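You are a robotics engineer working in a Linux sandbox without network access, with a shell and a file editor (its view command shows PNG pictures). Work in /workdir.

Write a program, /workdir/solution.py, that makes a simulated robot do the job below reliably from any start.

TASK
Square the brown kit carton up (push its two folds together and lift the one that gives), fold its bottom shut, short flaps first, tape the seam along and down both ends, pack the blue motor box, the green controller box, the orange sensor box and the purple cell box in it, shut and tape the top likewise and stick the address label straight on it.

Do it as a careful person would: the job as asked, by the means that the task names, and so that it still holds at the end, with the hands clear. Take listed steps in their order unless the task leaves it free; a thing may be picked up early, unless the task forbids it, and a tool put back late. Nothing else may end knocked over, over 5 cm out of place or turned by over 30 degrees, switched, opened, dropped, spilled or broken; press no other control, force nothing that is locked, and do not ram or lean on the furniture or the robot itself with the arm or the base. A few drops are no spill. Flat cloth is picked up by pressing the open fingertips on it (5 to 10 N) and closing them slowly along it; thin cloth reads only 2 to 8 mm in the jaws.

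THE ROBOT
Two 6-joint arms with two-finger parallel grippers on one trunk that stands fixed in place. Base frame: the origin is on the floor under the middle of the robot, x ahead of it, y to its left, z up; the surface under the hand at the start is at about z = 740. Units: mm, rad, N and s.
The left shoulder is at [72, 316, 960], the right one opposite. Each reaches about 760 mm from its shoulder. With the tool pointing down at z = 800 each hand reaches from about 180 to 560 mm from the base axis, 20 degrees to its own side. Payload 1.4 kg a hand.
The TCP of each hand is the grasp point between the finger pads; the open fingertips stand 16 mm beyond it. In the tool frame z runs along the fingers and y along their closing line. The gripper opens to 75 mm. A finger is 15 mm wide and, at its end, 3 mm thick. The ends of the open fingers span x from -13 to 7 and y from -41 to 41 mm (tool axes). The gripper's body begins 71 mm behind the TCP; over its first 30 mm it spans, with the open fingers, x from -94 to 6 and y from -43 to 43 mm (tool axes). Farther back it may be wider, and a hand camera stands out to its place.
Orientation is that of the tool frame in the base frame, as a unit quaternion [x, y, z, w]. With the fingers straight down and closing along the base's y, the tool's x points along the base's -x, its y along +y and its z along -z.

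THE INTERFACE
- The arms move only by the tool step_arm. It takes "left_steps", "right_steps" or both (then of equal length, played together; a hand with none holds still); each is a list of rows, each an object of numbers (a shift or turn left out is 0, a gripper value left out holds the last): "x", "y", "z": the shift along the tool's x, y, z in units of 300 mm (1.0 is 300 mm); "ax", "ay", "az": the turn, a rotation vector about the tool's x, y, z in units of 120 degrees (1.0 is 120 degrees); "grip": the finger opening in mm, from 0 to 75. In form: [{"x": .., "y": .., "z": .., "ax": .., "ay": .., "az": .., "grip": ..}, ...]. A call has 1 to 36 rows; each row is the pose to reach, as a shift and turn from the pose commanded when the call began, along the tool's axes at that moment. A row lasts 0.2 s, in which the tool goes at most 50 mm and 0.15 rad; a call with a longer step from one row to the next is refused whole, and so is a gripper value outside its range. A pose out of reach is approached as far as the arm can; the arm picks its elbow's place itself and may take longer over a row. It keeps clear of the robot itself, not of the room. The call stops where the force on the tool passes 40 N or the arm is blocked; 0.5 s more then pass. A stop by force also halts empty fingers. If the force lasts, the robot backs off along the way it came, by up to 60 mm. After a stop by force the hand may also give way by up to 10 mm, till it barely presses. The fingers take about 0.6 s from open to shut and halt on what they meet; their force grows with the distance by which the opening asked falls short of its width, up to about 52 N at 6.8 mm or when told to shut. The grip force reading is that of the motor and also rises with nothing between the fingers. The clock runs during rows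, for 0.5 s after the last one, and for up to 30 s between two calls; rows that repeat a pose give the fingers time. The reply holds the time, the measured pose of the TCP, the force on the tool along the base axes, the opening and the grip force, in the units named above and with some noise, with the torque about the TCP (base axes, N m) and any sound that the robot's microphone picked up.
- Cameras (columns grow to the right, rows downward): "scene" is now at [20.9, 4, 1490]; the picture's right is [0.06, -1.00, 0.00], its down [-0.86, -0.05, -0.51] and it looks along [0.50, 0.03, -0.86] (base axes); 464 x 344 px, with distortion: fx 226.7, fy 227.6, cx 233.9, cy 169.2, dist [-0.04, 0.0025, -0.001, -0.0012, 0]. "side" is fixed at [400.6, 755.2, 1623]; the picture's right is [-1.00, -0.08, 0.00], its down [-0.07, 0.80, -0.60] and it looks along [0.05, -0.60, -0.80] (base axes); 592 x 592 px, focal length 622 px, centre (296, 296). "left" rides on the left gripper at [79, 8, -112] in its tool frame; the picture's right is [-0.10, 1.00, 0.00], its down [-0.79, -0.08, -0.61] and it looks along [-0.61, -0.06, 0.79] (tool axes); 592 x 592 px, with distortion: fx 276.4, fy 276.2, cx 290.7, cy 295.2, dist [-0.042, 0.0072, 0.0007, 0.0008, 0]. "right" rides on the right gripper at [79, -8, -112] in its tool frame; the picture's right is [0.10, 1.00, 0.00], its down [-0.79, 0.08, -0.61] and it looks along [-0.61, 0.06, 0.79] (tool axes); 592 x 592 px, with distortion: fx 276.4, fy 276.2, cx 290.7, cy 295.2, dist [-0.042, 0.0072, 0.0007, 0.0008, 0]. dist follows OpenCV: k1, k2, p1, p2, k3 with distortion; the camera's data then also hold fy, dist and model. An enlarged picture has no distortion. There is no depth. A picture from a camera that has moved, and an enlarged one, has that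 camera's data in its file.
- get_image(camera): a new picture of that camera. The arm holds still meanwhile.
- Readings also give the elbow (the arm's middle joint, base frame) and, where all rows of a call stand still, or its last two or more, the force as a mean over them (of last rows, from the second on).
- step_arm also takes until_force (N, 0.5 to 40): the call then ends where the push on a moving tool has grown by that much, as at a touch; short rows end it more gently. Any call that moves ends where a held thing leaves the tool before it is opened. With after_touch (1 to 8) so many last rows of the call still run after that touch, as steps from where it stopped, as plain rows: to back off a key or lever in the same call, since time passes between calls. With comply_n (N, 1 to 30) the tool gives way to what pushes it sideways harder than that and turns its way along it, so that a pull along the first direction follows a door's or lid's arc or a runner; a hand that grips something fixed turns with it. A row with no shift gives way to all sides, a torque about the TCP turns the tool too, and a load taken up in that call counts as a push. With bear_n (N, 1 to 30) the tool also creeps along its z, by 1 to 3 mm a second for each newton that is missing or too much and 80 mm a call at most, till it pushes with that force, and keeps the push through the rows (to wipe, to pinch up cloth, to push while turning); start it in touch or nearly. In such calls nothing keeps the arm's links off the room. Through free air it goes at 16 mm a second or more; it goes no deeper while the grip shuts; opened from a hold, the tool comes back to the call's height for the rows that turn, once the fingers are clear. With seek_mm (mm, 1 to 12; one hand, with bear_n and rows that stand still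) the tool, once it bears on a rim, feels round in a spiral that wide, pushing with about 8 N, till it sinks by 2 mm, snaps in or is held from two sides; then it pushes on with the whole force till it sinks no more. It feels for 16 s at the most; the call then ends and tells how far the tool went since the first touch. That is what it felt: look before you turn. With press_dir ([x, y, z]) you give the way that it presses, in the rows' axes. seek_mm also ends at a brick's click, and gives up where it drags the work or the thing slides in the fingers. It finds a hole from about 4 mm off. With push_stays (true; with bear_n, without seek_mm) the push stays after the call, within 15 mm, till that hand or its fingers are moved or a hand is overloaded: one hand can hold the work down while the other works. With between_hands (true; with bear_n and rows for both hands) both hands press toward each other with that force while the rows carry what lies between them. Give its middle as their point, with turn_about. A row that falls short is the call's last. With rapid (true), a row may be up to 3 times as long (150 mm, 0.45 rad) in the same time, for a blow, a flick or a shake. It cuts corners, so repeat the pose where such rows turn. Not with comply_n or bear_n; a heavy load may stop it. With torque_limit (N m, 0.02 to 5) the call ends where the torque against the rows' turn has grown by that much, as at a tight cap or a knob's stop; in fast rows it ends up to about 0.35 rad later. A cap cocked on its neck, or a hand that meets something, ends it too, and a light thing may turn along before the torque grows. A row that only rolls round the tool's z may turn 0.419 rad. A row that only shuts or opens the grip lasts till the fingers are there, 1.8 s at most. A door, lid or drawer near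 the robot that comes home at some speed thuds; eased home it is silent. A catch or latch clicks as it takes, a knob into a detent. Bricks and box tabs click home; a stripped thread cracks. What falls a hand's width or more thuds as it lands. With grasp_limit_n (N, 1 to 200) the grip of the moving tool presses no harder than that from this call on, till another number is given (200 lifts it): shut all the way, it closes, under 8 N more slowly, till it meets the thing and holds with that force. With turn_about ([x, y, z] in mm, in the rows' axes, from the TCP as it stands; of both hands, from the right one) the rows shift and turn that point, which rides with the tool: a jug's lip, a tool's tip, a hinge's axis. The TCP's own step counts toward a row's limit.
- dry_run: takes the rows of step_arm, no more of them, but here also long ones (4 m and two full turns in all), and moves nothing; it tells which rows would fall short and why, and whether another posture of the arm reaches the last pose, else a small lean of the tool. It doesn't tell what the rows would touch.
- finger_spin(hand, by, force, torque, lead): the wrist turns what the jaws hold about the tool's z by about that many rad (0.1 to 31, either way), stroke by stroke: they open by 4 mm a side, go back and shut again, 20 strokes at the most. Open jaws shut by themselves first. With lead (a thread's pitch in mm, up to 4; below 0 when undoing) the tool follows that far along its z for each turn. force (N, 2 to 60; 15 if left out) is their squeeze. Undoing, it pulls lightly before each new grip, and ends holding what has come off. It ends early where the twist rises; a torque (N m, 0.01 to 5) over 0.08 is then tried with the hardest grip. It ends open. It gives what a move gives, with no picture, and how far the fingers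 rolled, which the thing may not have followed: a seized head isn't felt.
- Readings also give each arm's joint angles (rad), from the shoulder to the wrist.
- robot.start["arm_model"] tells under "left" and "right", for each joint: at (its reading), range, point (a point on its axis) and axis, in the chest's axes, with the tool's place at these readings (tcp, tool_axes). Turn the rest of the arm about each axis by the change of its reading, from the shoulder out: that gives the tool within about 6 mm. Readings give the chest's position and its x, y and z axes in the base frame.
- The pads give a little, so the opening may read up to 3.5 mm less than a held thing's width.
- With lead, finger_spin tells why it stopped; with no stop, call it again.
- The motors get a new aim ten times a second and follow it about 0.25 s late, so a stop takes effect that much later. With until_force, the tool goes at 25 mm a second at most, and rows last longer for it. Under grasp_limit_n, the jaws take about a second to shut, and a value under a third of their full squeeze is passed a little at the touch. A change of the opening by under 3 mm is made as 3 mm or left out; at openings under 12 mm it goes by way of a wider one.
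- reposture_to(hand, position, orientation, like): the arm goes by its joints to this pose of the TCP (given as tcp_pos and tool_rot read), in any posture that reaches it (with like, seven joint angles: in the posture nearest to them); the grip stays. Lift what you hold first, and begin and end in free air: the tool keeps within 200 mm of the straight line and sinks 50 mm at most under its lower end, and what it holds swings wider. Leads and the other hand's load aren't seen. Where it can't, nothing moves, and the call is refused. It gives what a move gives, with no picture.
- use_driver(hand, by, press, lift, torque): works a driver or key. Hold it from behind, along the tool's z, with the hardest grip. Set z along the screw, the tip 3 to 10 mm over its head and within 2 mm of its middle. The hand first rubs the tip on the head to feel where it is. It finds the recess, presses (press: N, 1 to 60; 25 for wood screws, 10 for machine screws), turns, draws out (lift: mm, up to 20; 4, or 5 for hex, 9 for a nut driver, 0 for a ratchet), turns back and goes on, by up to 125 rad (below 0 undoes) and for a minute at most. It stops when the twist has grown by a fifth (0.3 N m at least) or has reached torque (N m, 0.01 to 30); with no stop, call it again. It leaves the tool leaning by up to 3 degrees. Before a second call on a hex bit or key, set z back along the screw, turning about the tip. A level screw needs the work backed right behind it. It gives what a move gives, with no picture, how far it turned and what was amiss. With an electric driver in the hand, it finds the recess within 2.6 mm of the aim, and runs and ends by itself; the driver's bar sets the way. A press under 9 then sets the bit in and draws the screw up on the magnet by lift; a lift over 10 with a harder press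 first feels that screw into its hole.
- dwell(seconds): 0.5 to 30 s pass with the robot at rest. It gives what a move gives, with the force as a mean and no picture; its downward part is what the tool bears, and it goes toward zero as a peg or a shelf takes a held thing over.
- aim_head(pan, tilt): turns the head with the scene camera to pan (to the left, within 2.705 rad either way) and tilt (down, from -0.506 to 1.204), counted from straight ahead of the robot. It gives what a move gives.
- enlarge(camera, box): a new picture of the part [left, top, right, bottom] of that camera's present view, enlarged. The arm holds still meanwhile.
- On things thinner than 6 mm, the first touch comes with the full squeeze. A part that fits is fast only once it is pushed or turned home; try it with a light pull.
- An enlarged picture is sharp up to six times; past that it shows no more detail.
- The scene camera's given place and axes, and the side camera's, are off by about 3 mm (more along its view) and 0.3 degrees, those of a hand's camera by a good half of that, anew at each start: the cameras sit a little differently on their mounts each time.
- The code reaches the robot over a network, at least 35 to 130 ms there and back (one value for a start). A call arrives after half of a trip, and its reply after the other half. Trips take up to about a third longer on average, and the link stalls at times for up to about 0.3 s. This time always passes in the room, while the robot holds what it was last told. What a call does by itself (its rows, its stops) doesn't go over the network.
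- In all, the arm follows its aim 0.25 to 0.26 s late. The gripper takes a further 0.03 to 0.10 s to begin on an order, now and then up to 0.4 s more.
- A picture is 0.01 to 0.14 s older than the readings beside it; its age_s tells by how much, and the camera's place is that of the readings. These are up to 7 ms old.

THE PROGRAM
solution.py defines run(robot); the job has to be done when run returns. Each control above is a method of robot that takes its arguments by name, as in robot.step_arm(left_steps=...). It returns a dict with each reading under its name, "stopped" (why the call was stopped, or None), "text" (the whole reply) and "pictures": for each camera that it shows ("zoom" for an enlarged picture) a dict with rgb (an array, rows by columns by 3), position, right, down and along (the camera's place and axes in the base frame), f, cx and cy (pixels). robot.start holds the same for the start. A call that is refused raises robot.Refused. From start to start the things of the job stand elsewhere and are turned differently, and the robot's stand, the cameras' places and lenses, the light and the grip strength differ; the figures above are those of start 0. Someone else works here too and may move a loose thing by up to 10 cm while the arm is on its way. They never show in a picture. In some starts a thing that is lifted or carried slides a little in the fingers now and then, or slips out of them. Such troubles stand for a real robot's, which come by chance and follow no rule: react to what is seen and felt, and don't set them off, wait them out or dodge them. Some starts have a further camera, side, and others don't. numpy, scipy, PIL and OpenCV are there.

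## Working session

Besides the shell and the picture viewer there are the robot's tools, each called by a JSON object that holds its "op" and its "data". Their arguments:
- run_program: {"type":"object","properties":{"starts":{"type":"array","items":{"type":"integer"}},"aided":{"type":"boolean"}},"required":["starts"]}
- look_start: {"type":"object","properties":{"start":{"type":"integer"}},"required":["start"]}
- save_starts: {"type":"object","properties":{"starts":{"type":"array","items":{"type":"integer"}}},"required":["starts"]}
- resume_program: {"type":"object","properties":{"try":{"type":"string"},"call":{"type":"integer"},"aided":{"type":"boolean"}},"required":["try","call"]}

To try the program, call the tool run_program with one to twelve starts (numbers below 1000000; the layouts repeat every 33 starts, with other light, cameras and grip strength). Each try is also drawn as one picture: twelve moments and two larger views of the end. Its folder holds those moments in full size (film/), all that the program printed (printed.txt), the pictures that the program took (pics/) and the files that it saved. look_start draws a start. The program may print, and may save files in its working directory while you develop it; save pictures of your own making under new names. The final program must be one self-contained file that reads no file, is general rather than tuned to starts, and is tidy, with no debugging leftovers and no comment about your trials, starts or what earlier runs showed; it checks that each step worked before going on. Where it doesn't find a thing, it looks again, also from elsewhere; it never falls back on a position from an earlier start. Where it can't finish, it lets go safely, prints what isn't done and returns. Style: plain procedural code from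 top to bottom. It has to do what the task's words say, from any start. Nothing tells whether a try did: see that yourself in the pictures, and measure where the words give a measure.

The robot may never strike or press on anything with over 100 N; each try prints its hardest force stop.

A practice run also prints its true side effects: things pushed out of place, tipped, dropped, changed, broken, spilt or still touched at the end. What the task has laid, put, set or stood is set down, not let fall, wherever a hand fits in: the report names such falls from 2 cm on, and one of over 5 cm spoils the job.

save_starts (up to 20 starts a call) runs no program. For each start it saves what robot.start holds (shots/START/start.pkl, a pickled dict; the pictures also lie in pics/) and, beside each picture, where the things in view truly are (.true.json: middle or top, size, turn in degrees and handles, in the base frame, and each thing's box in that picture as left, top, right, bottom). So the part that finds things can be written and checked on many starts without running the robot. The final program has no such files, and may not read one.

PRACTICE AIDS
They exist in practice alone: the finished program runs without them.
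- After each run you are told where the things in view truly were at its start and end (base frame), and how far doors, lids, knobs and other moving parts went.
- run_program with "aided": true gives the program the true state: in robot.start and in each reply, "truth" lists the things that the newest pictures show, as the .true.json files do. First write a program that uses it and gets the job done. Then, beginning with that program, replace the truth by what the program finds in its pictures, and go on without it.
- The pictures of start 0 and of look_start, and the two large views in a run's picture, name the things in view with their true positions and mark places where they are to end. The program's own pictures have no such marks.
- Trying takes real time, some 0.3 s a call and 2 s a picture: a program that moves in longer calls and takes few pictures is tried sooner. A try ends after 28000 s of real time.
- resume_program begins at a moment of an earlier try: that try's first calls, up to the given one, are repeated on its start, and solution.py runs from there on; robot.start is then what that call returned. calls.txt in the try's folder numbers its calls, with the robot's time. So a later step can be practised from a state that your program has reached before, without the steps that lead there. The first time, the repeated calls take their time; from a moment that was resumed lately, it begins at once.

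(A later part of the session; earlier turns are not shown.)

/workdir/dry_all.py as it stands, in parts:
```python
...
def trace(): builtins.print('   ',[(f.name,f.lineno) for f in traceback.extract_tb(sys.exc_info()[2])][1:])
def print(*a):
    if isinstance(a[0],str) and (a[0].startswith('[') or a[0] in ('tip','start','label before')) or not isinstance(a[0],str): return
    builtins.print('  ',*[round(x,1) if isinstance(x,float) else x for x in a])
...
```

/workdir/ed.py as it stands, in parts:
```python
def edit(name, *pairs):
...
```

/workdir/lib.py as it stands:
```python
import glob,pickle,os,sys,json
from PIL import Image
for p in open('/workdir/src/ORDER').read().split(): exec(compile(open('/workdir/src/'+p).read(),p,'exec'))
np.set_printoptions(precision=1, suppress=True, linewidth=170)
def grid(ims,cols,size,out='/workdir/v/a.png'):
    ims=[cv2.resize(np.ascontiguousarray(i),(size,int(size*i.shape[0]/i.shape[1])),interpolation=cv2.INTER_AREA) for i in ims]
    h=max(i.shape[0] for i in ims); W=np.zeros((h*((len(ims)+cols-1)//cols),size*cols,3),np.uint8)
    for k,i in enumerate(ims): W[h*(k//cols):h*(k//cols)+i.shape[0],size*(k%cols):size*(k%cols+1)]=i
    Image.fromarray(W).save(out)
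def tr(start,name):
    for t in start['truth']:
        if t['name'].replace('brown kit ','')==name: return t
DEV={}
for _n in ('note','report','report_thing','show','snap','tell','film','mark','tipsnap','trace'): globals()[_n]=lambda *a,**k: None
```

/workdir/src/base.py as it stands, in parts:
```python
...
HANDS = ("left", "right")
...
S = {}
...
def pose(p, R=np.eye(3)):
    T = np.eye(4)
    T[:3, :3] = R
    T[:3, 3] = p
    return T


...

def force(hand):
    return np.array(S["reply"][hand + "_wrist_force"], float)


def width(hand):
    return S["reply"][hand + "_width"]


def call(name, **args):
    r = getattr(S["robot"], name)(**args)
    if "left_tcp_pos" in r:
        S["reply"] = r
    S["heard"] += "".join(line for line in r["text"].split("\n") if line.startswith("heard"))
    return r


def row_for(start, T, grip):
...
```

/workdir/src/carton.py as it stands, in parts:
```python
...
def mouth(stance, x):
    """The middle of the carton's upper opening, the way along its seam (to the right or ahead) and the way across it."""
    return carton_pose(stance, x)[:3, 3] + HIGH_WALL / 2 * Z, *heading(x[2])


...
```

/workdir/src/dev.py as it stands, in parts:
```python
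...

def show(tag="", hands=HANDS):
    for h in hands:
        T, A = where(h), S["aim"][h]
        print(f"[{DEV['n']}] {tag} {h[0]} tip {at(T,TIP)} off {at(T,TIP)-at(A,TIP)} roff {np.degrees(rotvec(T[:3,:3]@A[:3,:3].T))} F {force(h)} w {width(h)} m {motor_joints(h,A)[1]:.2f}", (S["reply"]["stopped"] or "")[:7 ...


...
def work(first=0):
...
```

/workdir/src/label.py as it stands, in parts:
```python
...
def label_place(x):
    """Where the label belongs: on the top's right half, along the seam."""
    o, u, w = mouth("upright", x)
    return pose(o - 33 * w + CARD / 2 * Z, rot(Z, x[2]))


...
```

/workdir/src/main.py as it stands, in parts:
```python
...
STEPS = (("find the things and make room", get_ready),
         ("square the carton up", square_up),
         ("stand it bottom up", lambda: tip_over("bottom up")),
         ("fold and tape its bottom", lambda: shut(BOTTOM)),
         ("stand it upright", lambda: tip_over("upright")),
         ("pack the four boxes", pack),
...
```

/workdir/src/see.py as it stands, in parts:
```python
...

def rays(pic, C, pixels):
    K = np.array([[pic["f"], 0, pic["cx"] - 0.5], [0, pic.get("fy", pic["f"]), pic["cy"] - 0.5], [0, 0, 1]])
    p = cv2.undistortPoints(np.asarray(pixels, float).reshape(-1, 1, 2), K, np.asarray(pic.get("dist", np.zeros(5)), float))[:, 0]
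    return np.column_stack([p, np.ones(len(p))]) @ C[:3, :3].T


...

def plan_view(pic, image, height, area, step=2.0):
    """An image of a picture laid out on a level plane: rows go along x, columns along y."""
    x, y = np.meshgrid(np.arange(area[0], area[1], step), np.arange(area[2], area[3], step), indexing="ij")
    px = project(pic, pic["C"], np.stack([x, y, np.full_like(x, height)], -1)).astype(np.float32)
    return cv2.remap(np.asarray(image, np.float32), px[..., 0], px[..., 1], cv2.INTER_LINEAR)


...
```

```bash
cd /workdir && cat > /tmp/e.py <<'EOF'
from ed import edit
edit('see.py', (('def rays(pic, C, pixels):', 'def plan_view('), ''))
edit('base.py', ('''def force(hand):
    return np.array(S["reply"][hand + "_wrist_force"], float)


''', ''))
edit('label.py', ('o, u, w = mouth("upright", x)\n    return pose(o - 33', 'o, _, w = mouth("upright", x)\n    return pose(o - 33'))
edit('dev.py', ('def show(tag="", hands=HANDS):', '''def force(hand):
    return np.array(S["reply"][hand + "_wrist_force"], float)


def rays(pic, C, pixels):
    K = np.array([[pic["f"], 0, pic["cx"] - 0.5], [0, pic.get("fy", pic["f"]), pic["cy"] - 0.5], [0, 0, 1]])
    p = cv2.undistortPoints(np.asarray(pixels, float).reshape(-1, 1, 2), K, np.asarray(pic.get("dist", np.zeros(5)), float))[:, 0]
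    return np.column_stack([p, np.ones(len(p))]) @ C[:3, :3].T


def on_plane(pic, C, pixels, height):
    d = rays(pic, C, pixels)
    return C[:3, 3] + d * ((height - C[2, 3]) / np.minimum(d[:, 2], -1e-3))[:, None]


def show(tag="", hands=HANDS):'''))
EOF
PYTHONPATH=. python3 /tmp/e.py && python3 final.py && cat src/clear.py src/cal.py src/carton.py src/things.py
```

```text
undefined set()
unused {None, '_', 'run'}
twice set() lines 2272 widest 171


# ---------------------------------------------------------------- keeping clear

def hand_balls(opening):
    """Balls (x, y, z, radius in the tool frame) that mark out a hand."""
    balls = []
    for z, back, thick in ((16, -10, 3), (0, -22, 6), (-17, -40, 12), (-32, -60, 20), (-43, -96, 27), (-66, -96, 27)):
        balls += [(x, s * (opening / 2 + thick), z, 0) for s in (-1, 1) for x in np.linspace(back, 6, 1 + math.ceil((6 - back) / 26))]
    balls += [(x, y, -74, 10) for x in (-85, -57, -30, -3) for y in (-34, 0, 34)]
    balls += [(-44, 0, z, 31) for z in (-105, -135, -165, -185)]
    return np.array(balls + [(10, 0, -118, 8), (40, 0, -118, 8), (79, 0, -117, 23)], float)


def arm_balls(hand, T, opening):
    """Balls in the base frame that mark out an arm with its tool at T."""
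    points, axes, _ = chain(hand, joints_for(hand, T)[0])
    links = [np.column_stack([np.linspace(points[i], points[i + 1], n), np.full(n, r)]) for i, n, r in ((1, 7, 45), (2, 7, 42), (3, 3, 36))]
    wrist_motor = [*(points[4] + 58 * SIDE[hand] * axes[4]), 31]
    own = np.vstack([hand_balls(opening), S["held"].get(hand, np.zeros((0, 4)))])
    return np.vstack([np.column_stack([at(T, own[:, :3]), own[:, 3]]), *links, wrist_motor])


def distance(balls, blocks):
    """The least distance from balls to blocks (pose, half size, and the radius of their upright edges)."""
    least = 1000.0
    for T, half, *radius in blocks:
        r = radius[0] if radius else 0.0
        d = np.abs((balls[:, :3] - T[:3, 3]) @ T[:3, :3]) - half + (r, r, 0)
        d = np.column_stack([np.linalg.norm(np.maximum(d[:, :2], 0), axis=1) + np.minimum(d[:, :2].max(1), 0) - r, d[:, 2]])
        least = min(least, (np.linalg.norm(np.maximum(d, 0), axis=1) + np.minimum(d.max(1), 0) - balls[:, 3]).min())
    return least


def between(a, b):
    return (np.linalg.norm(a[:, None, :3] - b[None, :, :3], axis=2) - a[:, 3:] - b[:, 3]).min()


def blocks_but(names):
    return [block for name, blocks in S["things"].items() if name not in names for block in blocks]


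def holding(hand, T, balls, weight=0.0, centre=(0, 0, 0)):
    """Notes that a hand carries a thing, which lies at T in the tool's frame."""
    if hand not in S["held"]:
        S["taken at"][hand] = where(hand)
    S["held"][hand] = np.column_stack([at(T, balls[:, :3]), balls[:, 3]])
    S["load"][hand] = weight, at(T, centre)


def room(hand, poses, opening=None, but=()):
    """How near an arm comes to the things on the table, but for some, at these poses."""
    opening = width(hand) if opening is None else opening
    return distance(np.vstack([arm_balls(hand, T, opening) for T in poses]), blocks_but(but))


def route(hand, B, opening):
    """Poses on a way by the joints to B, with the arm raised as far as the things in between need."""
    a, b = motor_joints(hand, S["aim"][hand])[0], motor_joints(hand, B)[0]
    enough = min(25, room(hand, [S["aim"][hand]], opening), room(hand, [B], opening)) - 3
    best = -1000, [B]
    for lifts in sorted(itertools.product((0, 0.15, 0.3, 0.5), repeat=2), key=sum):
        raised = [np.clip(q + lift * vec(0, -0.7, -0.6, 0.5, 0, 0), np.minimum(q, LOW + 0.15), np.maximum(q, HIGH - 0.15))
                  for q, lift in zip((a, b), lifts)]
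        stops = [a, *raised, b]
        path = [true_pose(hand, p + (q - p) * t) for p, q in zip(stops, stops[1:])
                for t in np.linspace(0, 1, 1 + math.ceil(np.abs(q - p).max() / 0.11))[1:]][:-1] + [B]
        if reach_margin(hand, path) >= 0:
            best = max(best, (room(hand, path, opening), path), key=lambda c: c[0])
            if best[0] >= enough:
                break
    if best[0] < enough: print('tight route',hand,best[0],enough)
    return best[1]


def travel(goals, grips=None, **options):
    """A quick move through free air; where the arms would meet on the way, one goes after the other."""
    for h in S["stopped"] & set(goals):
        start_afresh(h)
    opening = {h: max(width(h), (grips or {}).get(h, 0)) for h in HANDS}
    paths = {h: route(h, T, opening[h]) for h, T in goals.items()}
    plans = [[paths]]
    if len(paths) == 2:
        plans += [[{h: paths[h]} for h in order] for order in (HANDS, HANDS[::-1])]

    def apart(plan):
        now, least = dict(S["aim"]), 30.0
        for part in plan:
            for k in range(max(map(len, part.values()))):
                now.update({h: p[min(k, len(p) - 1)] for h, p in part.items()})
                least = min(least, between(*(arm_balls(h, now[h], opening[h]) for h in HANDS)))
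        return least

    for part in max(plans, key=apart):
        stop = move(part, speed=380, turn=1.2, grips=grips, **options)
        if stop:
            return stop


# ---------------------------------------------------------------- learning where the hands truly are

PARK = {h: pose([190, 500 * SIDE[h], 985], tool_axes(-Z, -X)) for h in HANDS}


def on_table(x):
    return pose([x[0], x[1], TABLE], rot(Z, x[2]))


def table_numbers(T):
    return vec(T[0, 3], T[1, 3], math.degrees(math.atan2(T[1, 0], T[0, 0])))


def find_flat_carton():
    """The pose of the flat carton, and the picture that shows it."""
    for pan, tilt in ((0.0, 1.04), (0.2, 0.95), (-0.2, 1.15)):
        call("aim_head", pan=pan, tilt=tilt)
        pic = picture("scene")
        balance("scene", [pic])
        brown = np.clip((brownness(pic) - 0.03) / 0.035, 0, 1)
        T, score = find_shape(pic, brown, TABLE + 9, oblong((185, 125)), 224, range(-135, -44, 3), (150, 800, -450, 450), 4.0, 12.0)
        if score < 0.6:
            continue
        pic = picture("scene", at(T, CORNERS * (215, 160, 0)))
        x, agree = fit([pic], lambda x: ([pic["C"]], list(panels(on_table(x), 2).values())),
                       table_numbers(T @ pose([-75, 0, 0])), (15, 15, 4), (14, 8, 5, 3))
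        if agree[0][0] > 0.3 * agree[0][1]:
            return on_table(x), pic
    raise Trouble("I can't find the flat carton")


def viewpoints(hand, target, count):
    """Poses in widely different postures from which the hand's camera sees a point."""
    s, choices = SIDE[hand], []
    for x, y, z, roll in itertools.product((220, 300, 380, 460), (150, 230, 310), (960, 1030), range(0, 360, 20)):
        eye = vec(x, s * y, z)
        R = tool_axes(target - eye, rot(Z, roll) @ X) @ rot(Y, 25)
        T = pose(eye - R @ vec(79, 0, -112), R)
        q, margin = motor_joints(hand, T)
        body = at(T, [[0, 41, 16], [0, -41, 16], [100, 0, -112], [-94, 0, -90], WRIST])
        clear = body[:, 2].min() > 845 and (s * body[:, 1]).min() > 35 and 185 < body[:, 0].min() and body[:, 0].max() < 570
        if margin > 0.15 and q[1] > 0.1 and q[2] < 2.3 and clear and np.linalg.norm(target - eye) < 450:
            choices.append((q * (1, 1, 1, 1, 1.5, 0.6), T))
    if len(choices) < count:
        raise Trouble("the carton is out of the hands' sight")
    chosen = [min(choices, key=lambda c: c[0][5])]
    while len(chosen) < count:
        chosen.append(max(choices, key=lambda c: min(np.linalg.norm(c[0] - d[0]) for d in chosen)))
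    return [T for _, T in sorted(chosen, key=lambda c: c[0][5])]


def fingertip_pixel(light, guess):
    u, v = np.int32(np.round(guess))
    big = cv2.resize(light[v - 16:v + 24, u - 16:u + 16], None, fx=4, fy=4, interpolation=cv2.INTER_CUBIC)
    dark, bright = np.percentile(big[-24:], 15), np.median(big[:40])
    parts = cv2.connectedComponents(np.uint8(big < (dark + bright) / 2))[1]
    rows, columns = np.nonzero(parts == np.bincount(parts[-1], parts[-1] > 0).argmax())
    if bright < 1.5 * dark + 20 or rows.min() < 4:
        return guess
    return vec(u - 16.4 + columns[rows < rows.min() + 6].mean() / 4, v - 16.5 + rows.min() / 4)


def camera_mount(hand, pics):
    """Where the camera sits on the hand, from where it sees the open fingertips."""
    M, tips = S["given mount"][hand], np.array([[6.2, -39.15, 16], [6.2, 39.15, 16]])
    light = np.sort([np.asarray(p["rgb"], np.float32).sum(2) for p in pics], 0)[-2]
    guess = project(pics[0], M, tips)
    seen = np.array([fingertip_pixel(light, g) for g in guess])
    J = np.column_stack([(project(pics[0], shifted(M, d), tips) - guess).ravel() for d in np.eye(3)])
    return shifted(M, np.linalg.solve(J.T @ J + np.eye(3) * 0.05, J.T @ (seen - guess).ravel()))


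def solve_errors(carton, scene, pics):
    """Fits the arms' errors, the head camera's error and the carton's place to the pictures of the carton."""
    mounts = {h: camera_mount(h, pics[h]) for h in HANDS}
    arm = [1.0, 1.5, 1.5, 3.5, 2.5, 3.5, 10, 10, 7, 0.4, 0.4, 0.05] + [0.7] * 3 + [0.17] * 3

    def mount(hand, x):
        return pose(TIP) @ nudge(x[12:18]) @ pose(-TIP) @ mounts[hand]

    def cameras(hand, x):
        return [true_pose(hand, p["q"], x[:12]) @ mount(hand, x) for p in pics[hand]]

    flat = list(panels(carton, 2).values())
    first = [fit(pics[h], lambda x: (cameras(h, x), flat), np.zeros(18), arm, (40, 30, 20, 12, 8))[0] for h in HANDS]
    x, agree = fit([scene] + pics["left"] + pics["right"],
                   lambda x: ([scene["C"] @ nudge(x[3:9])] + cameras("left", x[9:27]) + cameras("right", x[27:]),
                              list(panels(on_table(x), 2).values())),
                   np.r_[table_numbers(carton), np.zeros(42)], [8, 8, 2, 3, 3, 6, 0.3, 0.3, 0.3] + arm * 2, (6, 4, 3, 3),
                   np.r_[table_numbers(carton), np.zeros(6), first[0], first[1]])
    good = np.array([a > 0.3 * n for a, n in agree[1:]])
    if min(part.mean() for part in np.split(good, 2)) < 0.7:
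        return None
    S["mount"]["scene"] = S["mount"]["scene"] @ nudge(x[3:9])
    S["lens"]["scene"]["C"] = camera_pose(S["lens"]["scene"]) @ S["mount"]["scene"]
    for h, part in zip(HANDS, (x[9:27], x[27:])):
        S["error"][h], S["mount"][h] = part[:12], mount(h, part)
        S["aim"][h] = true_pose(h, joints_for(h, S["sent"][h])[0])
    return on_table(x)


def calibrate():
    """Looks at the flat carton with every camera; gives the carton's pose."""
    start = S["robot"].start["pictures"]
    S["given mount"] = {h: inv(read_pose(h)) @ camera_pose(start[h]) for h in HANDS}
    S["mount"] = dict(S["given mount"], scene=np.eye(4))
    S["lens"] = {h: start[h] for h in HANDS}
    S["gain"] = {camera: np.ones(3) for camera in S["mount"]}
    for _ in range(3):
        travel(PARK, grips={h: 75 for h in HANDS})
        carton, scene = find_flat_carton()
        views = {h: viewpoints(h, at(carton, [75, 0, 0]), 5) for h in HANDS}
        pics = {h: [] for h in HANDS}
        for k in range(5):
            travel({h: views[h][k] for h in HANDS}, hold=2)
            for h in HANDS:
                pics[h].append(picture(h))
        for h in HANDS:
            balance(h, pics[h])
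        note("calibration", (carton, scene, pics))
        carton = solve_errors(carton, scene, pics)
        if carton is not None:
            return carton
    raise Trouble("the hands' cameras don't agree on where the carton is")


# ---------------------------------------------------------------- finding the squared carton

STANCES = {"lying": rot(X, 0), "bottom up": rot(X, -90), "bottom away": rot(X, 180), "upright": rot(X, 90), "on end": rot(Y, -90) @ rot(X, -90)}
SHORT_FLAPS, LONG_FLAPS = ("left", "right"), ("front", "back")
BOTTOM, TOP = -1, 1
HALF = vec(LONG / 2 + CARD, SHORT / 2 + CARD)


def carton_pose(stance, x):
    """The pose of the carton's middle from its x, y, turn and the angle between its walls."""
    lying = CARD + SHORT / 2 * math.sin(math.radians(x[3]))
    height = {"bottom up": HIGH_WALL / 2 + 77, "upright": (HIGH_WALL + CARD) / 2, "on end": HALF[0]}.get(stance, lying)
    return pose([x[0], x[1], TABLE + height], rot(Z, x[2]) @ STANCES[stance])


def mouth(stance, x):
    """The middle of the carton's upper opening, the way along its seam (to the right or ahead) and the way across it."""
    return carton_pose(stance, x)[:3, 3] + HIGH_WALL / 2 * Z, *heading(x[2])


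def heading(yaw):
    u = rot(Z, yaw) @ X
    return u, np.cross(Z, u)


def tube(stance, x, flaps=None):
    a = math.radians(x[3])
    foot = pose([-SHORT / 2 * math.cos(a), 0, -CARD - SHORT / 2 * math.sin(a)])
    return panels(carton_pose(stance, x) @ foot, x[3], S["flaps"] if flaps is None else flaps)


def carton_is(stance, x):
    S["carton"] = stance, np.array(x, float)
    S["things"]["carton"] = list(tube(stance, x).values())


def carton_toward(yaw):
    """The carton's numbers, counted from whichever of its two ends points nearer to a way."""
    stance, x = S["carton"]
    carton_is(stance, x - vec(0, 0, 180 * round((x[2] - yaw) / 180), 0))
    return S["carton"][1]


def carton_room(stance, x, flaps=None):
    """How near the carton would be to the other things, and to slipping off the table."""
    spots = np.array([[a, b, 0] for a in np.linspace(-1, 1, 5) for b in (-1, 1)])
    points = np.vstack([at(T, spots * half) for T, half in tube(stance, x, flaps).values()])
    free = distance(np.pad(points, ((0, 0), (0, 1))), blocks_but(("table", "carton")))
    return min(free, x[0] - S["edge"] - 45 - 45 * abs(math.sin(math.radians(x[2]))))


def silhouette(pic, blocks, scale):
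    mask = np.zeros([n // scale for n in pic["rgb"].shape[:2]], np.uint8)
    for px in project(pic, pic["C"], np.array([at(T, CORNERS * half) for T, half in blocks]).reshape(-1, 8, 3)):
        cv2.fillConvexPoly(mask, cv2.convexHull(np.int32(((px + 0.5) / scale - 0.5) * 8)), 1, shift=3)
    return mask > 0


def climb(score, x, steps, rounds=4):
    """Climbs to the best score near x with ever finer steps."""
    x, best = np.array(x, float), score(x)
    for size in 0.5 ** np.arange(rounds):
        for _ in range(12):
            before = best
            for d in np.diag(steps)[np.flatnonzero(steps)] * size:
                for trial in (x + d, x - d):
                    value = score(trial)
                    if value > best:
                        x, best = trial, value
                        break
            if best == before:
                break
    return x, best


def match_carton(pic, stance, flaps, x, widely):
    """The carton's numbers that fit a picture's brown best, and the share of its outline that is seen there."""
    h, w = pic["rgb"].shape[:2]
    floor = pose([S["edge"] - 145, 0, TABLE]), vec(150, 700, 0)
    wood = silhouette(pic, [floor] + [(T, half + (15, 15, 0)) for T, half in S["things"]["board"] + S["things"]["easel"]], 1)
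    brown = np.clip((brownness(pic) - 0.05) / 0.015, -1, np.where(wood, 0.15, 1)) * ~pic["hidden"]
    brown = cv2.resize(brown, (w // 2, h // 2), interpolation=cv2.INTER_AREA)

    def blocks(x):
        return list(tube(stance, x, flaps).values())

    def score(x):
        return brown[silhouette(pic, blocks(x), 2)].sum() if 1 < x[3] < 136 else -1e9

    starts = [np.array(x, float)]
    if widely:
        starts += [x + vec(a, b, c, 0) for a in (-70, 70) for b in (-70, 70) for c in (-40, 0, 40)]
    if widely and not flaps:
        starts += [vec(*s[:3], angle) for s in starts[:1] + starts[2::3] for angle in (4, 40)]
    x = max((climb(score, s, (16, 16, 8, 0 if flaps else 12), 3) for s in starts), key=lambda c: c[1])[0]
    x, [(good, count)] = fit([pic], lambda x: ([pic["C"]], blocks(x)), x, (10, 10, 5, 1 if flaps else 8), (8, 5, 3, 3), near=2.3)
    return x, good / max(1, count)


def carton_picture(span):
    pic = picture("scene", vec(*S["carton"][1][:2], TABLE + 110) + CORNERS * (span - 40, span, 110))
    note("carton", (pic, *S["carton"], dict(S["flaps"])))
    return pic


def find_carton(stances=(), folds=()):
    """Looks for the carton with the hands out of the way; it may also have one of some other stances, or its flaps folded otherwise."""
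    travel(PARK)
    stance, x = S["carton"]
    shapes = [(stance, S["flaps"])] + [(other, S["flaps"]) for other in stances] + [(stance, {**S["flaps"], **fold}) for fold in folds]
    for tilt, span in ((None, 230), (0.95, 400), (1.15, 400)):
        if tilt:
            call("aim_head", pan=0.0, tilt=tilt)
            picture("scene")
        pic = carton_picture(span)
        found = [(*match_carton(pic, *shape, x, span > 230), *shape) for shape in shapes if shape[0] == stance]
        if max(f[1] for f in found) < 0.75:
            found += [(*match_carton(pic, *shape, x, True), *shape) for shape in shapes]
        seen, share, standing, flaps = max(found, key=lambda f: f[1] - 0.002 * abs(f[0][2] - x[2]) + 0.02 * (f[3] is S["flaps"]))
        report(standing, seen, share)
        if share > 0.6:
            S["flaps"], S["carton picture"] = flaps, pic
            return carton_is(standing, seen)
    raise Trouble("I can't find the carton")


def folded(walls, end, angle):
    return {(wall, end): angle for wall in walls}


def carton_stayed(within=6.0):
    """Looks past the hands whether the carton's outline is still where it was when it was found; if not, finds it anew."""
    (stance, x), old = S["carton"], S["carton picture"]

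    def outline_in(pic):
        seen, [(good, count)] = fit([pic], lambda x: ([pic["C"]], list(tube(stance, x).values())), x, (6, 6, 3, 0.5), (10, 6, 3, 3), near=2.3)
        return seen, (good + 1) / (count + 1)

    seen, share = outline_in(carton_picture(230))
    was, usual = outline_in(dict(old, hidden=old["hidden"] | behind_arms(old)))
    print(f"[{DEV['n']}] stayed {seen-x} {share:.2f} was {was-x} {usual:.2f}")
    if share >= min(0.6, 0.7 * usual) and min(np.abs((seen - at_first) * (1, 1, 2, 0)).max() for at_first in (x, was)) < within:
        return True
    find_carton()
    return False


def easiest(choices, ease, enough=10.0):
    """The first of some choices that is easy enough, or else the easiest."""
    best = -math.inf, None
    for choice in choices:
        best = max(best, (ease(choice), choice), key=lambda b: b[0])
        if best[0] >= enough:
            break
    return best


def ease_of(keys, opening, but=("carton",), pressed=None):
    """How much room the hands' poses leave, in mm, to the other things and, also as commanded when pressing, to the ends of their reach."""
    reach = 120 * min(reach_margin(h, poses + (pressed or {}).get(h, [])) for h, poses in keys.items())
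    if reach < 3:
        return reach - 50
    return min(reach, *(room(h, poses, opening, but) for h, poses in keys.items()))


def by_hand(steps):
    return {h: [step[h] for step in steps] for h in steps[0]}


def together(steps, **options):
    return move(by_hand(steps), **options)


def back_off(hands=HANDS):
    """Takes the hands off whatever they press on, back along the fingers and up."""
    now = {h: where(h) for h in hands}
    move(now, speed=120)
    for h, T in now.items():
        away = [shifted(T, d) for d in (45 * Z - 35 * T[:3, 2], 25 * Z - 25 * T[:3, 2], 30 * Z, -30 * T[:3, 2], 0 * Z)]
        now[h] = easiest(away, lambda T: reach_margin(h, [T]), 0.02)[1]
    move(now, speed=120)


# ---------------------------------------------------------------- finding the other things

BOXES = {"blue": (vec(37.5, 25, 14), 241, 18), "green": (vec(42.5, 27, 11), 146, 17),
         "orange": (vec(30, 22.5, 12), 33, 10), "purple": (vec(31, 20, 11), 293, 18)}
BOARD = TABLE + 8
LABEL, FEEDER = vec(57, 38, 0), (pose([26, 0, -37.5]), vec(59, 60, 37.5))
ROLL = vec(-107, 58.5, 0)


def colours(pic):
    """Hue in degrees, strength of colour and brightness of each pixel."""
    rgb = cv2.GaussianBlur(np.asarray(pic["rgb"], np.float32), (0, 0), 0.7)
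    a, b = ((rgb[..., k] - rgb[..., k + 1]) / (rgb.sum(2) + 40) for k in (0, 1))
    return np.degrees(np.arctan2(b, a)), np.hypot(a, b), rgb.mean(2)


def hued(pic, hue, spread, least=0.06):
    """1 where a picture has a hue, -1 where it has another, 0 where it is grey."""
    hues, strength, _ = colours(pic)
    return np.clip((spread - np.abs((hues - hue + 180) % 360 - 180)) / 3, -1, 1) * np.clip((strength - least) / 0.04 + 0.5, 0, 1)


def disc(centre, radius, heights):
    return np.array([centre + vec(radius * math.cos(a), radius * math.sin(a), z) for a in np.arange(24) * math.pi / 12 for z in heights])


def match(pic, guesses, parts, rise=0.0):
    """Shifts and turns poses in their plane, and with rise also out of it, till the parts (corners, likeness), painted in order,
    cover what is most like them. Gives the best pose, and the pixels under the last part."""
    likeness = np.array([like for _, like in parts])
    canvas = np.zeros(likeness.shape[1:], np.uint8)

    def score(T):
        canvas[:] = 0
        for k, (corners, _) in enumerate(parts):
            cv2.fillConvexPoly(canvas, cv2.convexHull(np.int32(project(pic, pic["C"], at(T, corners)) * 8)), k + 1, shift=3)
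        x, y, w, h = cv2.boundingRect(canvas)
        return sum(like[y:y + h, x:x + w][canvas[y:y + h, x:x + w] == k + 1].sum() for k, like in enumerate(likeness))

    def best_near(T):
        x = climb(lambda x: score(T @ pose(x[:3], rot(Z, x[3]))), np.zeros(4), (4, 4, rise, 6), 5)[0]
        return T @ pose(x[:3], rot(Z, x[3]))

    T = max(map(best_near, guesses), key=score)
    score(T)
    return T, canvas == len(parts)


def share_of(likeness, pixels):
    return likeness[pixels].sum() / max(1, pixels.sum())


def round_about(T, span):
    return T[0, 3] - span, T[0, 3] + span, T[1, 3] - span, T[1, 3] + span


def see_box(pic, area, name, hidden=(), floor=BOARD):
    """A box's pose (its middle, x along it) in an area of the table, or None."""
    half, hue, spread = BOXES[name]
    hues, strength, light = colours(pic)
    if name == "orange":
        board = np.median(np.append(hues[(np.abs(hues - 62) < 16) & (np.abs(strength - 0.115) < 0.035) & (light > 90)], 55))
        hue = hue + np.interp(light, (60, 130), (-10, 0.6 * (board - 55)))
    like = hued(pic, hue, spread + np.interp(strength, (0.19, 0.25), (0, 10)), 0.05)
    like[silhouette(pic, [(T, size + 4) for T, size in hidden], 1)] = 0
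    pale = np.clip((0.05 - strength) / 0.02, 0, 1) * np.clip(light / 120, 0, 1)
    T = find_shape(pic, np.maximum(like, 0) * (hues % 360 > 22) * np.clip(strength / 0.25, 0.3, 1), floor + half[2], oblong(half + 2), 55, range(0, 180, 15), area, 3.0)[0]
    wood = cv2.dilate(np.float32(like < -0.5), np.ones((41, 41)))
    T, inside = match(pic, [T @ pose(0 * Z, rot(Z, a)) for a in (0, 45, 90, 135)], [(CORNERS * half, like + 0.4 * pale * wood)])
    return T if share_of(np.maximum(like, -0.3), inside) > 0.15 else None


def see_gun(pic, area):
    """The tape gun's pose, from its red core and handle, or None."""
    red = hued(pic, 1, 10, 0.1)

    def shape(x, y):
        return np.minimum(np.hypot(x, y) - 37, oblong((66, 13))(x + 127, y + 25))

    T, score = find_shape(pic, np.maximum(red, 0), TABLE + 50, shape, 200, range(-90, 150, 5), area, 4.0, 12.0)
    if score < 0.4:
        return None
    red -= 0.3 * (1 - np.abs(red)) * np.clip(colours(pic)[2] / 100, 0, 1)
    T, core = match(pic, [shifted(T, -21 * Z)], [(CORNERS * (64.5, 10, 15.5) + (-127.5, -25, 0), red), (disc(0 * Z, 36.5, [27.5]), red)])
    return T @ pose(-ROLL) if share_of(red, core) > 0.4 else None


def see_label(pic, area):
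    """The pose of the label on its dark feeder, with x toward the feeder's back, or None."""
    _, strength, light = colours(pic)
    grey = (strength < 0.12) & ~pic["hidden"]
    view = plan_view(pic, light * grey, TABLE + 75, area, 4.0)
    white = np.clip((light / np.percentile(np.append(view[view > 60], 175), 70) - 0.8) / 0.15, -1, 1) * grey

    def shape(x, y):
        return np.where(x < -30, 100, oblong(LABEL)(x, y))

    T, score = find_shape(pic, np.minimum(white, 0.5), TABLE + 75, shape, 70, range(-60, 61, 5), area, 3.0, 18.0)
    T, paper = match(pic, [T], [(at(FEEDER[0], CORNERS * (FEEDER[1] - (4, 4, 0))), -white), (CORNERS * LABEL, white)])
    feeder = silhouette(pic, [(T @ FEEDER[0], FEEDER[1])], 1) & ~paper
    return T if score > 0.68 and share_of(white, paper) > 0.3 and share_of(white, feeder) < -0.5 else None


def gun_blocks(G):
    """The tape gun: roller, roll, handle and side plate. G lies in the roller, with -x toward the handle."""
    return [(G, vec(12, 12, 26), 12), (G @ pose(ROLL), vec(55, 55, 29), 55), (G @ pose([-228, 33.5, 0]), vec(71, 11, 17)),
            (G @ pose([-50, 18, 0], rot(Z, -20)), vec(50, 22, 29))]


def it_is(name, T):
    """Notes where a thing lies, and gives that pose."""
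    S["places"][name] = T
    S["things"][name] = gun_blocks(T) if name == "gun" else [(T, LABEL), (T @ FEEDER[0], FEEDER[1])] if name == "label" else [(T, BOXES[name][0])]
    return T


def see(name, pic, area):
    if name in BOXES:
        return see_box(pic, area, name, S["things"].get("carton", ()))
    return see_gun(pic, area) if name == "gun" else see_label(pic, area)


def find(name, area):
    """Looks for a thing in an area with the head's camera, then all over the table, then with the head turned."""
    hand = "left" if name in BOXES else "right"
    travel({hand: PARK[hand]})
    for pan, region in ((0.0, area), (0.0, (190, 720, -660, 660)), (0.35 * SIDE[hand], (190, 720, -660, 660))):
        if pan:
            call("aim_head", pan=pan, tilt=1.04)
            picture("scene")
        T = see(name, picture("scene", [[x, y, z] for x in region[:2] for y in region[2:] for z in (TABLE, TABLE + 75)]), region)
        if T is not None:
            middle = T @ pose(ROLL - (35, 0, 0)) if name == "gun" else T
            T = see(name, picture("scene", at(middle, CORNERS * (170 if name == "gun" else 90, 90, 40))), round_about(middle, 170))
        if pan:
            call("aim_head", pan=0.0, tilt=1.04)
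            picture("scene")
        if T is not None:
            report_thing(name, T)
            return it_is(name, T)
    raise Trouble(f"I can't find the {name}" + " box" * (name in BOXES))


def look_closely(hand, name):
    """Looks at a thing with the camera of the hand that hovers over it, or else with the head's; tells how far it is from where it was."""
    before = S["places"][name]
    middle = before @ pose(ROLL - (35, 0, 0)) if name == "gun" else before
    T = see(name, picture(hand), round_about(middle, 150))
    if T is None:
        T = find(name, round_about(middle, 200))
    report_thing(name, T)
    if name in BOXES and T[:3, 0] @ before[:3, 0] < 0:
        T = T @ pose(0 * Z, rot(Z, 180))
    return np.linalg.norm(at(it_is(name, T), 50 * np.eye(3)) - at(before, 50 * np.eye(3)), axis=1).max()


def find_table(pic):
    """Where the table's top begins, and where the white sheet leans at its back."""
    area = (195, 860, -450, 450)
    things = [(T, half + 18) for T, half, *_ in blocks_but(("table", "stand"))]
    free = plan_view(pic, ~silhouette(pic, things, 1), TABLE, area, 3.0) > 0.9
    view = cv2.blur(plan_view(pic, pic["rgb"] * ~pic["hidden"][..., None], TABLE, area, 3.0), (3, 3))
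    light = view.sum(2) + 1
    tint = view / light[..., None]
    bare = free & (tint[..., 0] < 0.36) & (light > 60)
    bare[:55] = bare[145:] = False
    tint, light = tint - np.median(tint[bare], 0), light / np.median(light[bare])

    def first(pixels, least, start):
        rows = np.convolve(pixels[start:].sum(1) > least, np.ones(8), "valid") == 8
        return area[0] + 3.0 * (start + (rows.argmax() if rows.any() else len(rows)))

    S["edge"] = first((np.abs(tint).max(2) < 0.025) & (light > 0.65), 30, 0)
    foot = first((free & (tint[..., 0] > 0.008) & (light > 0.95))[:, 70:], 14, int((S["edge"] + 320 - area[0]) / 3))
    S["things"]["easel"] = [(pose([foot, 0, TABLE], rot(Y, 33)) @ pose([20, 0, 150]), vec(20, 350, 160))]


def note_board():
    """The board that the boxes lie on, from their places."""
    places = np.array([S["places"][name] for name in BOXES])
    turn = np.angle(np.sum((places[:, 0, 0] + 1j * places[:, 1, 0]) ** 4), deg=True) / 4
    S["things"]["board"] = [(on_table([*places[:, :2, 3].mean(0), turn]), vec(110, 110, BOARD - TABLE))]


def survey(flat):
    """Finds all the things round the flat carton."""
    carton_is("lying", [*table_numbers(flat @ pose([SHORT / 2, 0, 0])), 2])
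    travel(PARK)
    find("gun", (250, 700, -560, -120))
    find("label", (300, 700, -640, -320))
    area = (200, 680, 100, 600)
    for name in ("purple", "green", "blue", "orange"):
        find(name, area)
        area = round_about(pose(np.mean([T[:3, 3] for name, T in S["places"].items() if name in BOXES], 0)), 200)
    note_board()
    find_table(picture("scene"))
```

```bash
cd /workdir && time python3 dry_all.py 3 20 2>&1 | tail -20
```

```text
== layout 3
Traceback (most recent call last):
  File "/workdir/dry_all.py", line 52, in <module>
    work(); builtins.print('   sim %.0f s, calls %d, real %.0f'%(r.t,DEV['n'],time.time()-t),flush=True)
    ^^^^
NameError: name 'work' is not defined
real	0m0.780s
user	0m0.739s
sys	0m0.089s
```

```bash
cd /workdir && cat dry_all.py
```

```text
"""dry_all.py k...: the whole job after the survey on an ideal robot."""
exec(open("/workdir/lib.py").read()); exec(open("/workdir/lay.py").read().replace("from lib import *",""))
import time, traceback, builtins
class R:
    class Refused(Exception): pass
    def __init__(s): s.T={h:chain(h,motor_joints(h,PARK[h])[0])[2] for h in HANDS}; s.w={h:75. for h in s.T}; s.t=0; s.start=s.reply()
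    def reply(s):
        r={'t':s.t,'stopped':None,'text':'heard: rip snap','pictures':{}}
        for h,T in s.T.items(): r.update({h+'_tcp_pos':T[:3,3].tolist(),h+'_tool_rot':Rotation.from_matrix(T[:3,:3]).as_quat().tolist(),h+'_wrist_force':[0,0,0],h+'_torque':[0,0,0],h+'_width':s.w[h],h+'_finger_force':0})
        return r
    def held(s,h):
        p=s.T[h][:3,3]; P=S['places']
        for n,(half,*_) in BOXES.items():
            if n in S['things'] and np.linalg.norm(P[n][:3,3]-p)<55: return 2*half[1]-1
        return 22 if p[2]<800 else 3
    def step_arm(s,**k):
        DEV['n']+=1
        for h in s.T:
            rows=k.get(h+'_steps')
            if not rows: continue
            P=[s.T[h]@pose(np.array([r['x'],r['y'],r['z']])*300,spin(np.array([r['ax'],r['ay'],r['az']])*math.radians(120))) for r in rows]
            gaps=[gap(a,b) for a,b in zip([s.T[h]]+P,P)]; f=3 if k.get('rapid') else 1
            if not(max(d for d,a in gaps)<=50*f and max(a for d,a in gaps)<=0.15*f): raise s.Refused(str(('too long',h,max(d for d,a in gaps),max(a for d,a in gaps))))
            s.T[h]=P[-1]; s.w[h]=rows[-1].get('grip',s.w[h]); nr=len(rows)
            if s.w[h]==0 and 'grasp_limit_n' in k: s.w[h]=s.held(h)
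        s.t+=0.2*nr+0.5
        return s.reply()
    def __getattr__(s,name): return lambda **k: s.reply()
_where=where
def where(h):
    return S['ideal'].get(h,_where(h)) if 'ideal' in S else _where(h)
_pressing,_move=pressing,move
PR={}
def pressing(h,T,push,point=TIP,most=175.0):
    A=_pressing(h,T,push,point,most); PR[A.tobytes()]=T; return A
def move(paths,**k):
    out=_move(paths,**k)
    for h in paths: S['ideal'][h]=PR.get(S['aim'][h].tobytes(),S['aim'][h]) if not isinstance(paths[h],np.ndarray) and False else PR.get(np.asarray(paths[h]).reshape(-1,4,4)[-1].tobytes(),S['aim'][h])
    return out
settle=lambda *a,**k: None; picture=lambda *a,**k: {'hidden':0}
find_carton=lambda *a,**k: travel(PARK)
carton_stayed=lambda *a:True; look_closely=lambda *a:0; core_in_hand=lambda h:None; find=lambda n,a:it_is(n,S['places'][n])
see_label=lambda *a:None; label_seen=lambda T:(T,1); truth=lambda *a:{}
def trace(): builtins.print('   ',[(f.name,f.lineno) for f in traceback.extract_tb(sys.exc_info()[2])][1:])
def print(*a):
    if isinstance(a[0],str) and (a[0].startswith('[') or a[0] in ('tip','start','label before')) or not isinstance(a[0],str): return
    builtins.print('  ',*[round(x,1) if isinstance(x,float) else x for x in a])
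for k in map(int,sys.argv[1:]):
    t=time.time(); S.clear(); DEV['n']=0; blank(); r=R(); begin(r); keep={n:S[n] for n in ('reply','aim')}; T=layout(k); S.update(keep); S['ideal']={}
    carton_is("lying", [*table_numbers(T @ pose([SHORT / 2, 0, 0])), 2]); builtins.print('== layout',k)
    STEPS=(('gun',lambda:bring_gun(gun_rest)),)+STEPS[1:]
    work(); builtins.print('   sim %.0f s, calls %d, real %.0f'%(r.t,DEV['n'],time.time()-t),flush=True)
```

```bash
cd /workdir && cat lib.py | head -20; python3 - <<'EOF'
s=open('dry_all.py').read()
s=s.replace("for k in map(int,sys.argv[1:]):","""def work():
    for k,(_,step) in enumerate(STEPS):
        try: step()
        except Exception as e:
            builtins.print('   STOP',k,repr(e)); trace(); return
    builtins.print('   done')
for k in map(int,sys.argv[1:]):""")
open('dry_all.py','w').write(s)
EOF
time python3 dry_all.py 3 20 2>&1 | tail -30
```

```text
import glob,pickle,os,sys,json
from PIL import Image
for p in open('/workdir/src/ORDER').read().split(): exec(compile(open('/workdir/src/'+p).read(),p,'exec'))
np.set_printoptions(precision=1, suppress=True, linewidth=170)
def grid(ims,cols,size,out='/workdir/v/a.png'):
    ims=[cv2.resize(np.ascontiguousarray(i),(size,int(size*i.shape[0]/i.shape[1])),interpolation=cv2.INTER_AREA) for i in ims]
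    h=max(i.shape[0] for i in ims); W=np.zeros((h*((len(ims)+cols-1)//cols),size*cols,3),np.uint8)
    for k,i in enumerate(ims): W[h*(k//cols):h*(k//cols)+i.shape[0],size*(k%cols):size*(k%cols+1)]=i
    Image.fromarray(W).save(out)
def tr(start,name):
    for t in start['truth']:
        if t['name'].replace('brown kit ','')==name: return t
DEV={}
for _n in ('note','report','report_thing','show','snap','tell','film','mark','tipsnap','trace'): globals()[_n]=lambda *a,**k: None
== layout 3
   gun to [ 389.2 -349.6   60. ]
   turn lying [384.  60. -76.  90.] [400.   0. -90.  90.] 33.2
   beyond reach left [322.8 191.4 846.1] [ -6.1  23.5 175.1 -75.1  22.9 -85. ]
   beyond reach left [325.  182.7 846.1] [ -3.1  26.3 175.2 -81.7  25.5 -81. ]
   beyond reach left [321.8 175.6 850.4] [ -2.4  26.2 175.  -82.   23.5 -81.1]
   bring [400.   0. -90.  90.] [430.   0. -22.  90.] 25.0
   slide [400.   0. -90.  90.] [430.   0. -22.  90.] left [-1, -1, 40] 25.0
   trim {'left': np.float64(2.0), 'right': np.float64(2.0000000000000027)}
   STOP 3 NameError("name 'force' is not defined")
    [('<lambda>', 36), ('shut', 278), ('seal', 263), ('tape_seam', 179), ('roll', 168)]
   sim 124 s, calls 75, real 7
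== layout 20
   gun to [ 370.1 -459.6   48. ]
   slide till [343.5 -83.5 -66.    2. ] [445. -65. -90.   2.] 19.8
   tips lying [343.5 -83.5 -66.    2. ] [445. -65. -90.   2.] {'left': (np.float64(22.24501668224623), (0, 0, 0)), 'right': (np.float64(25.0), (0, 0, -40))}
   lags {'left': array([-0., -0.,  0.]), 'right': array([-0., -0., -0.])}
   lags {'left': array([-0., -0.,  0.]), 'right': array([-0., -0., -0.])}
   lags {'left': array([-0., -0.,  0.]), 'right': array([-0., -0., -0.])}
   turn lying [445.  10. -90.  90.] [420.   0. -90.  90.] 36.0
   bring [420.   0. -90.  90.] [430.   0. -22.  90.] 25.0
   slide [420.   0. -90.  90.] [430.   0. -22.  90.] left [-1, -1, 40] 25.0
   trim {'left': np.float64(2.0), 'right': np.float64(2.0000000000000027)}
   STOP 3 NameError("name 'force' is not defined")
    [('<lambda>', 36), ('shut', 278), ('seal', 263), ('tape_seam', 179), ('roll', 168)]
   sim 141 s, calls 82, real 7
real	0m14.412s
user	0m14.567s
sys	0m0.041s
```

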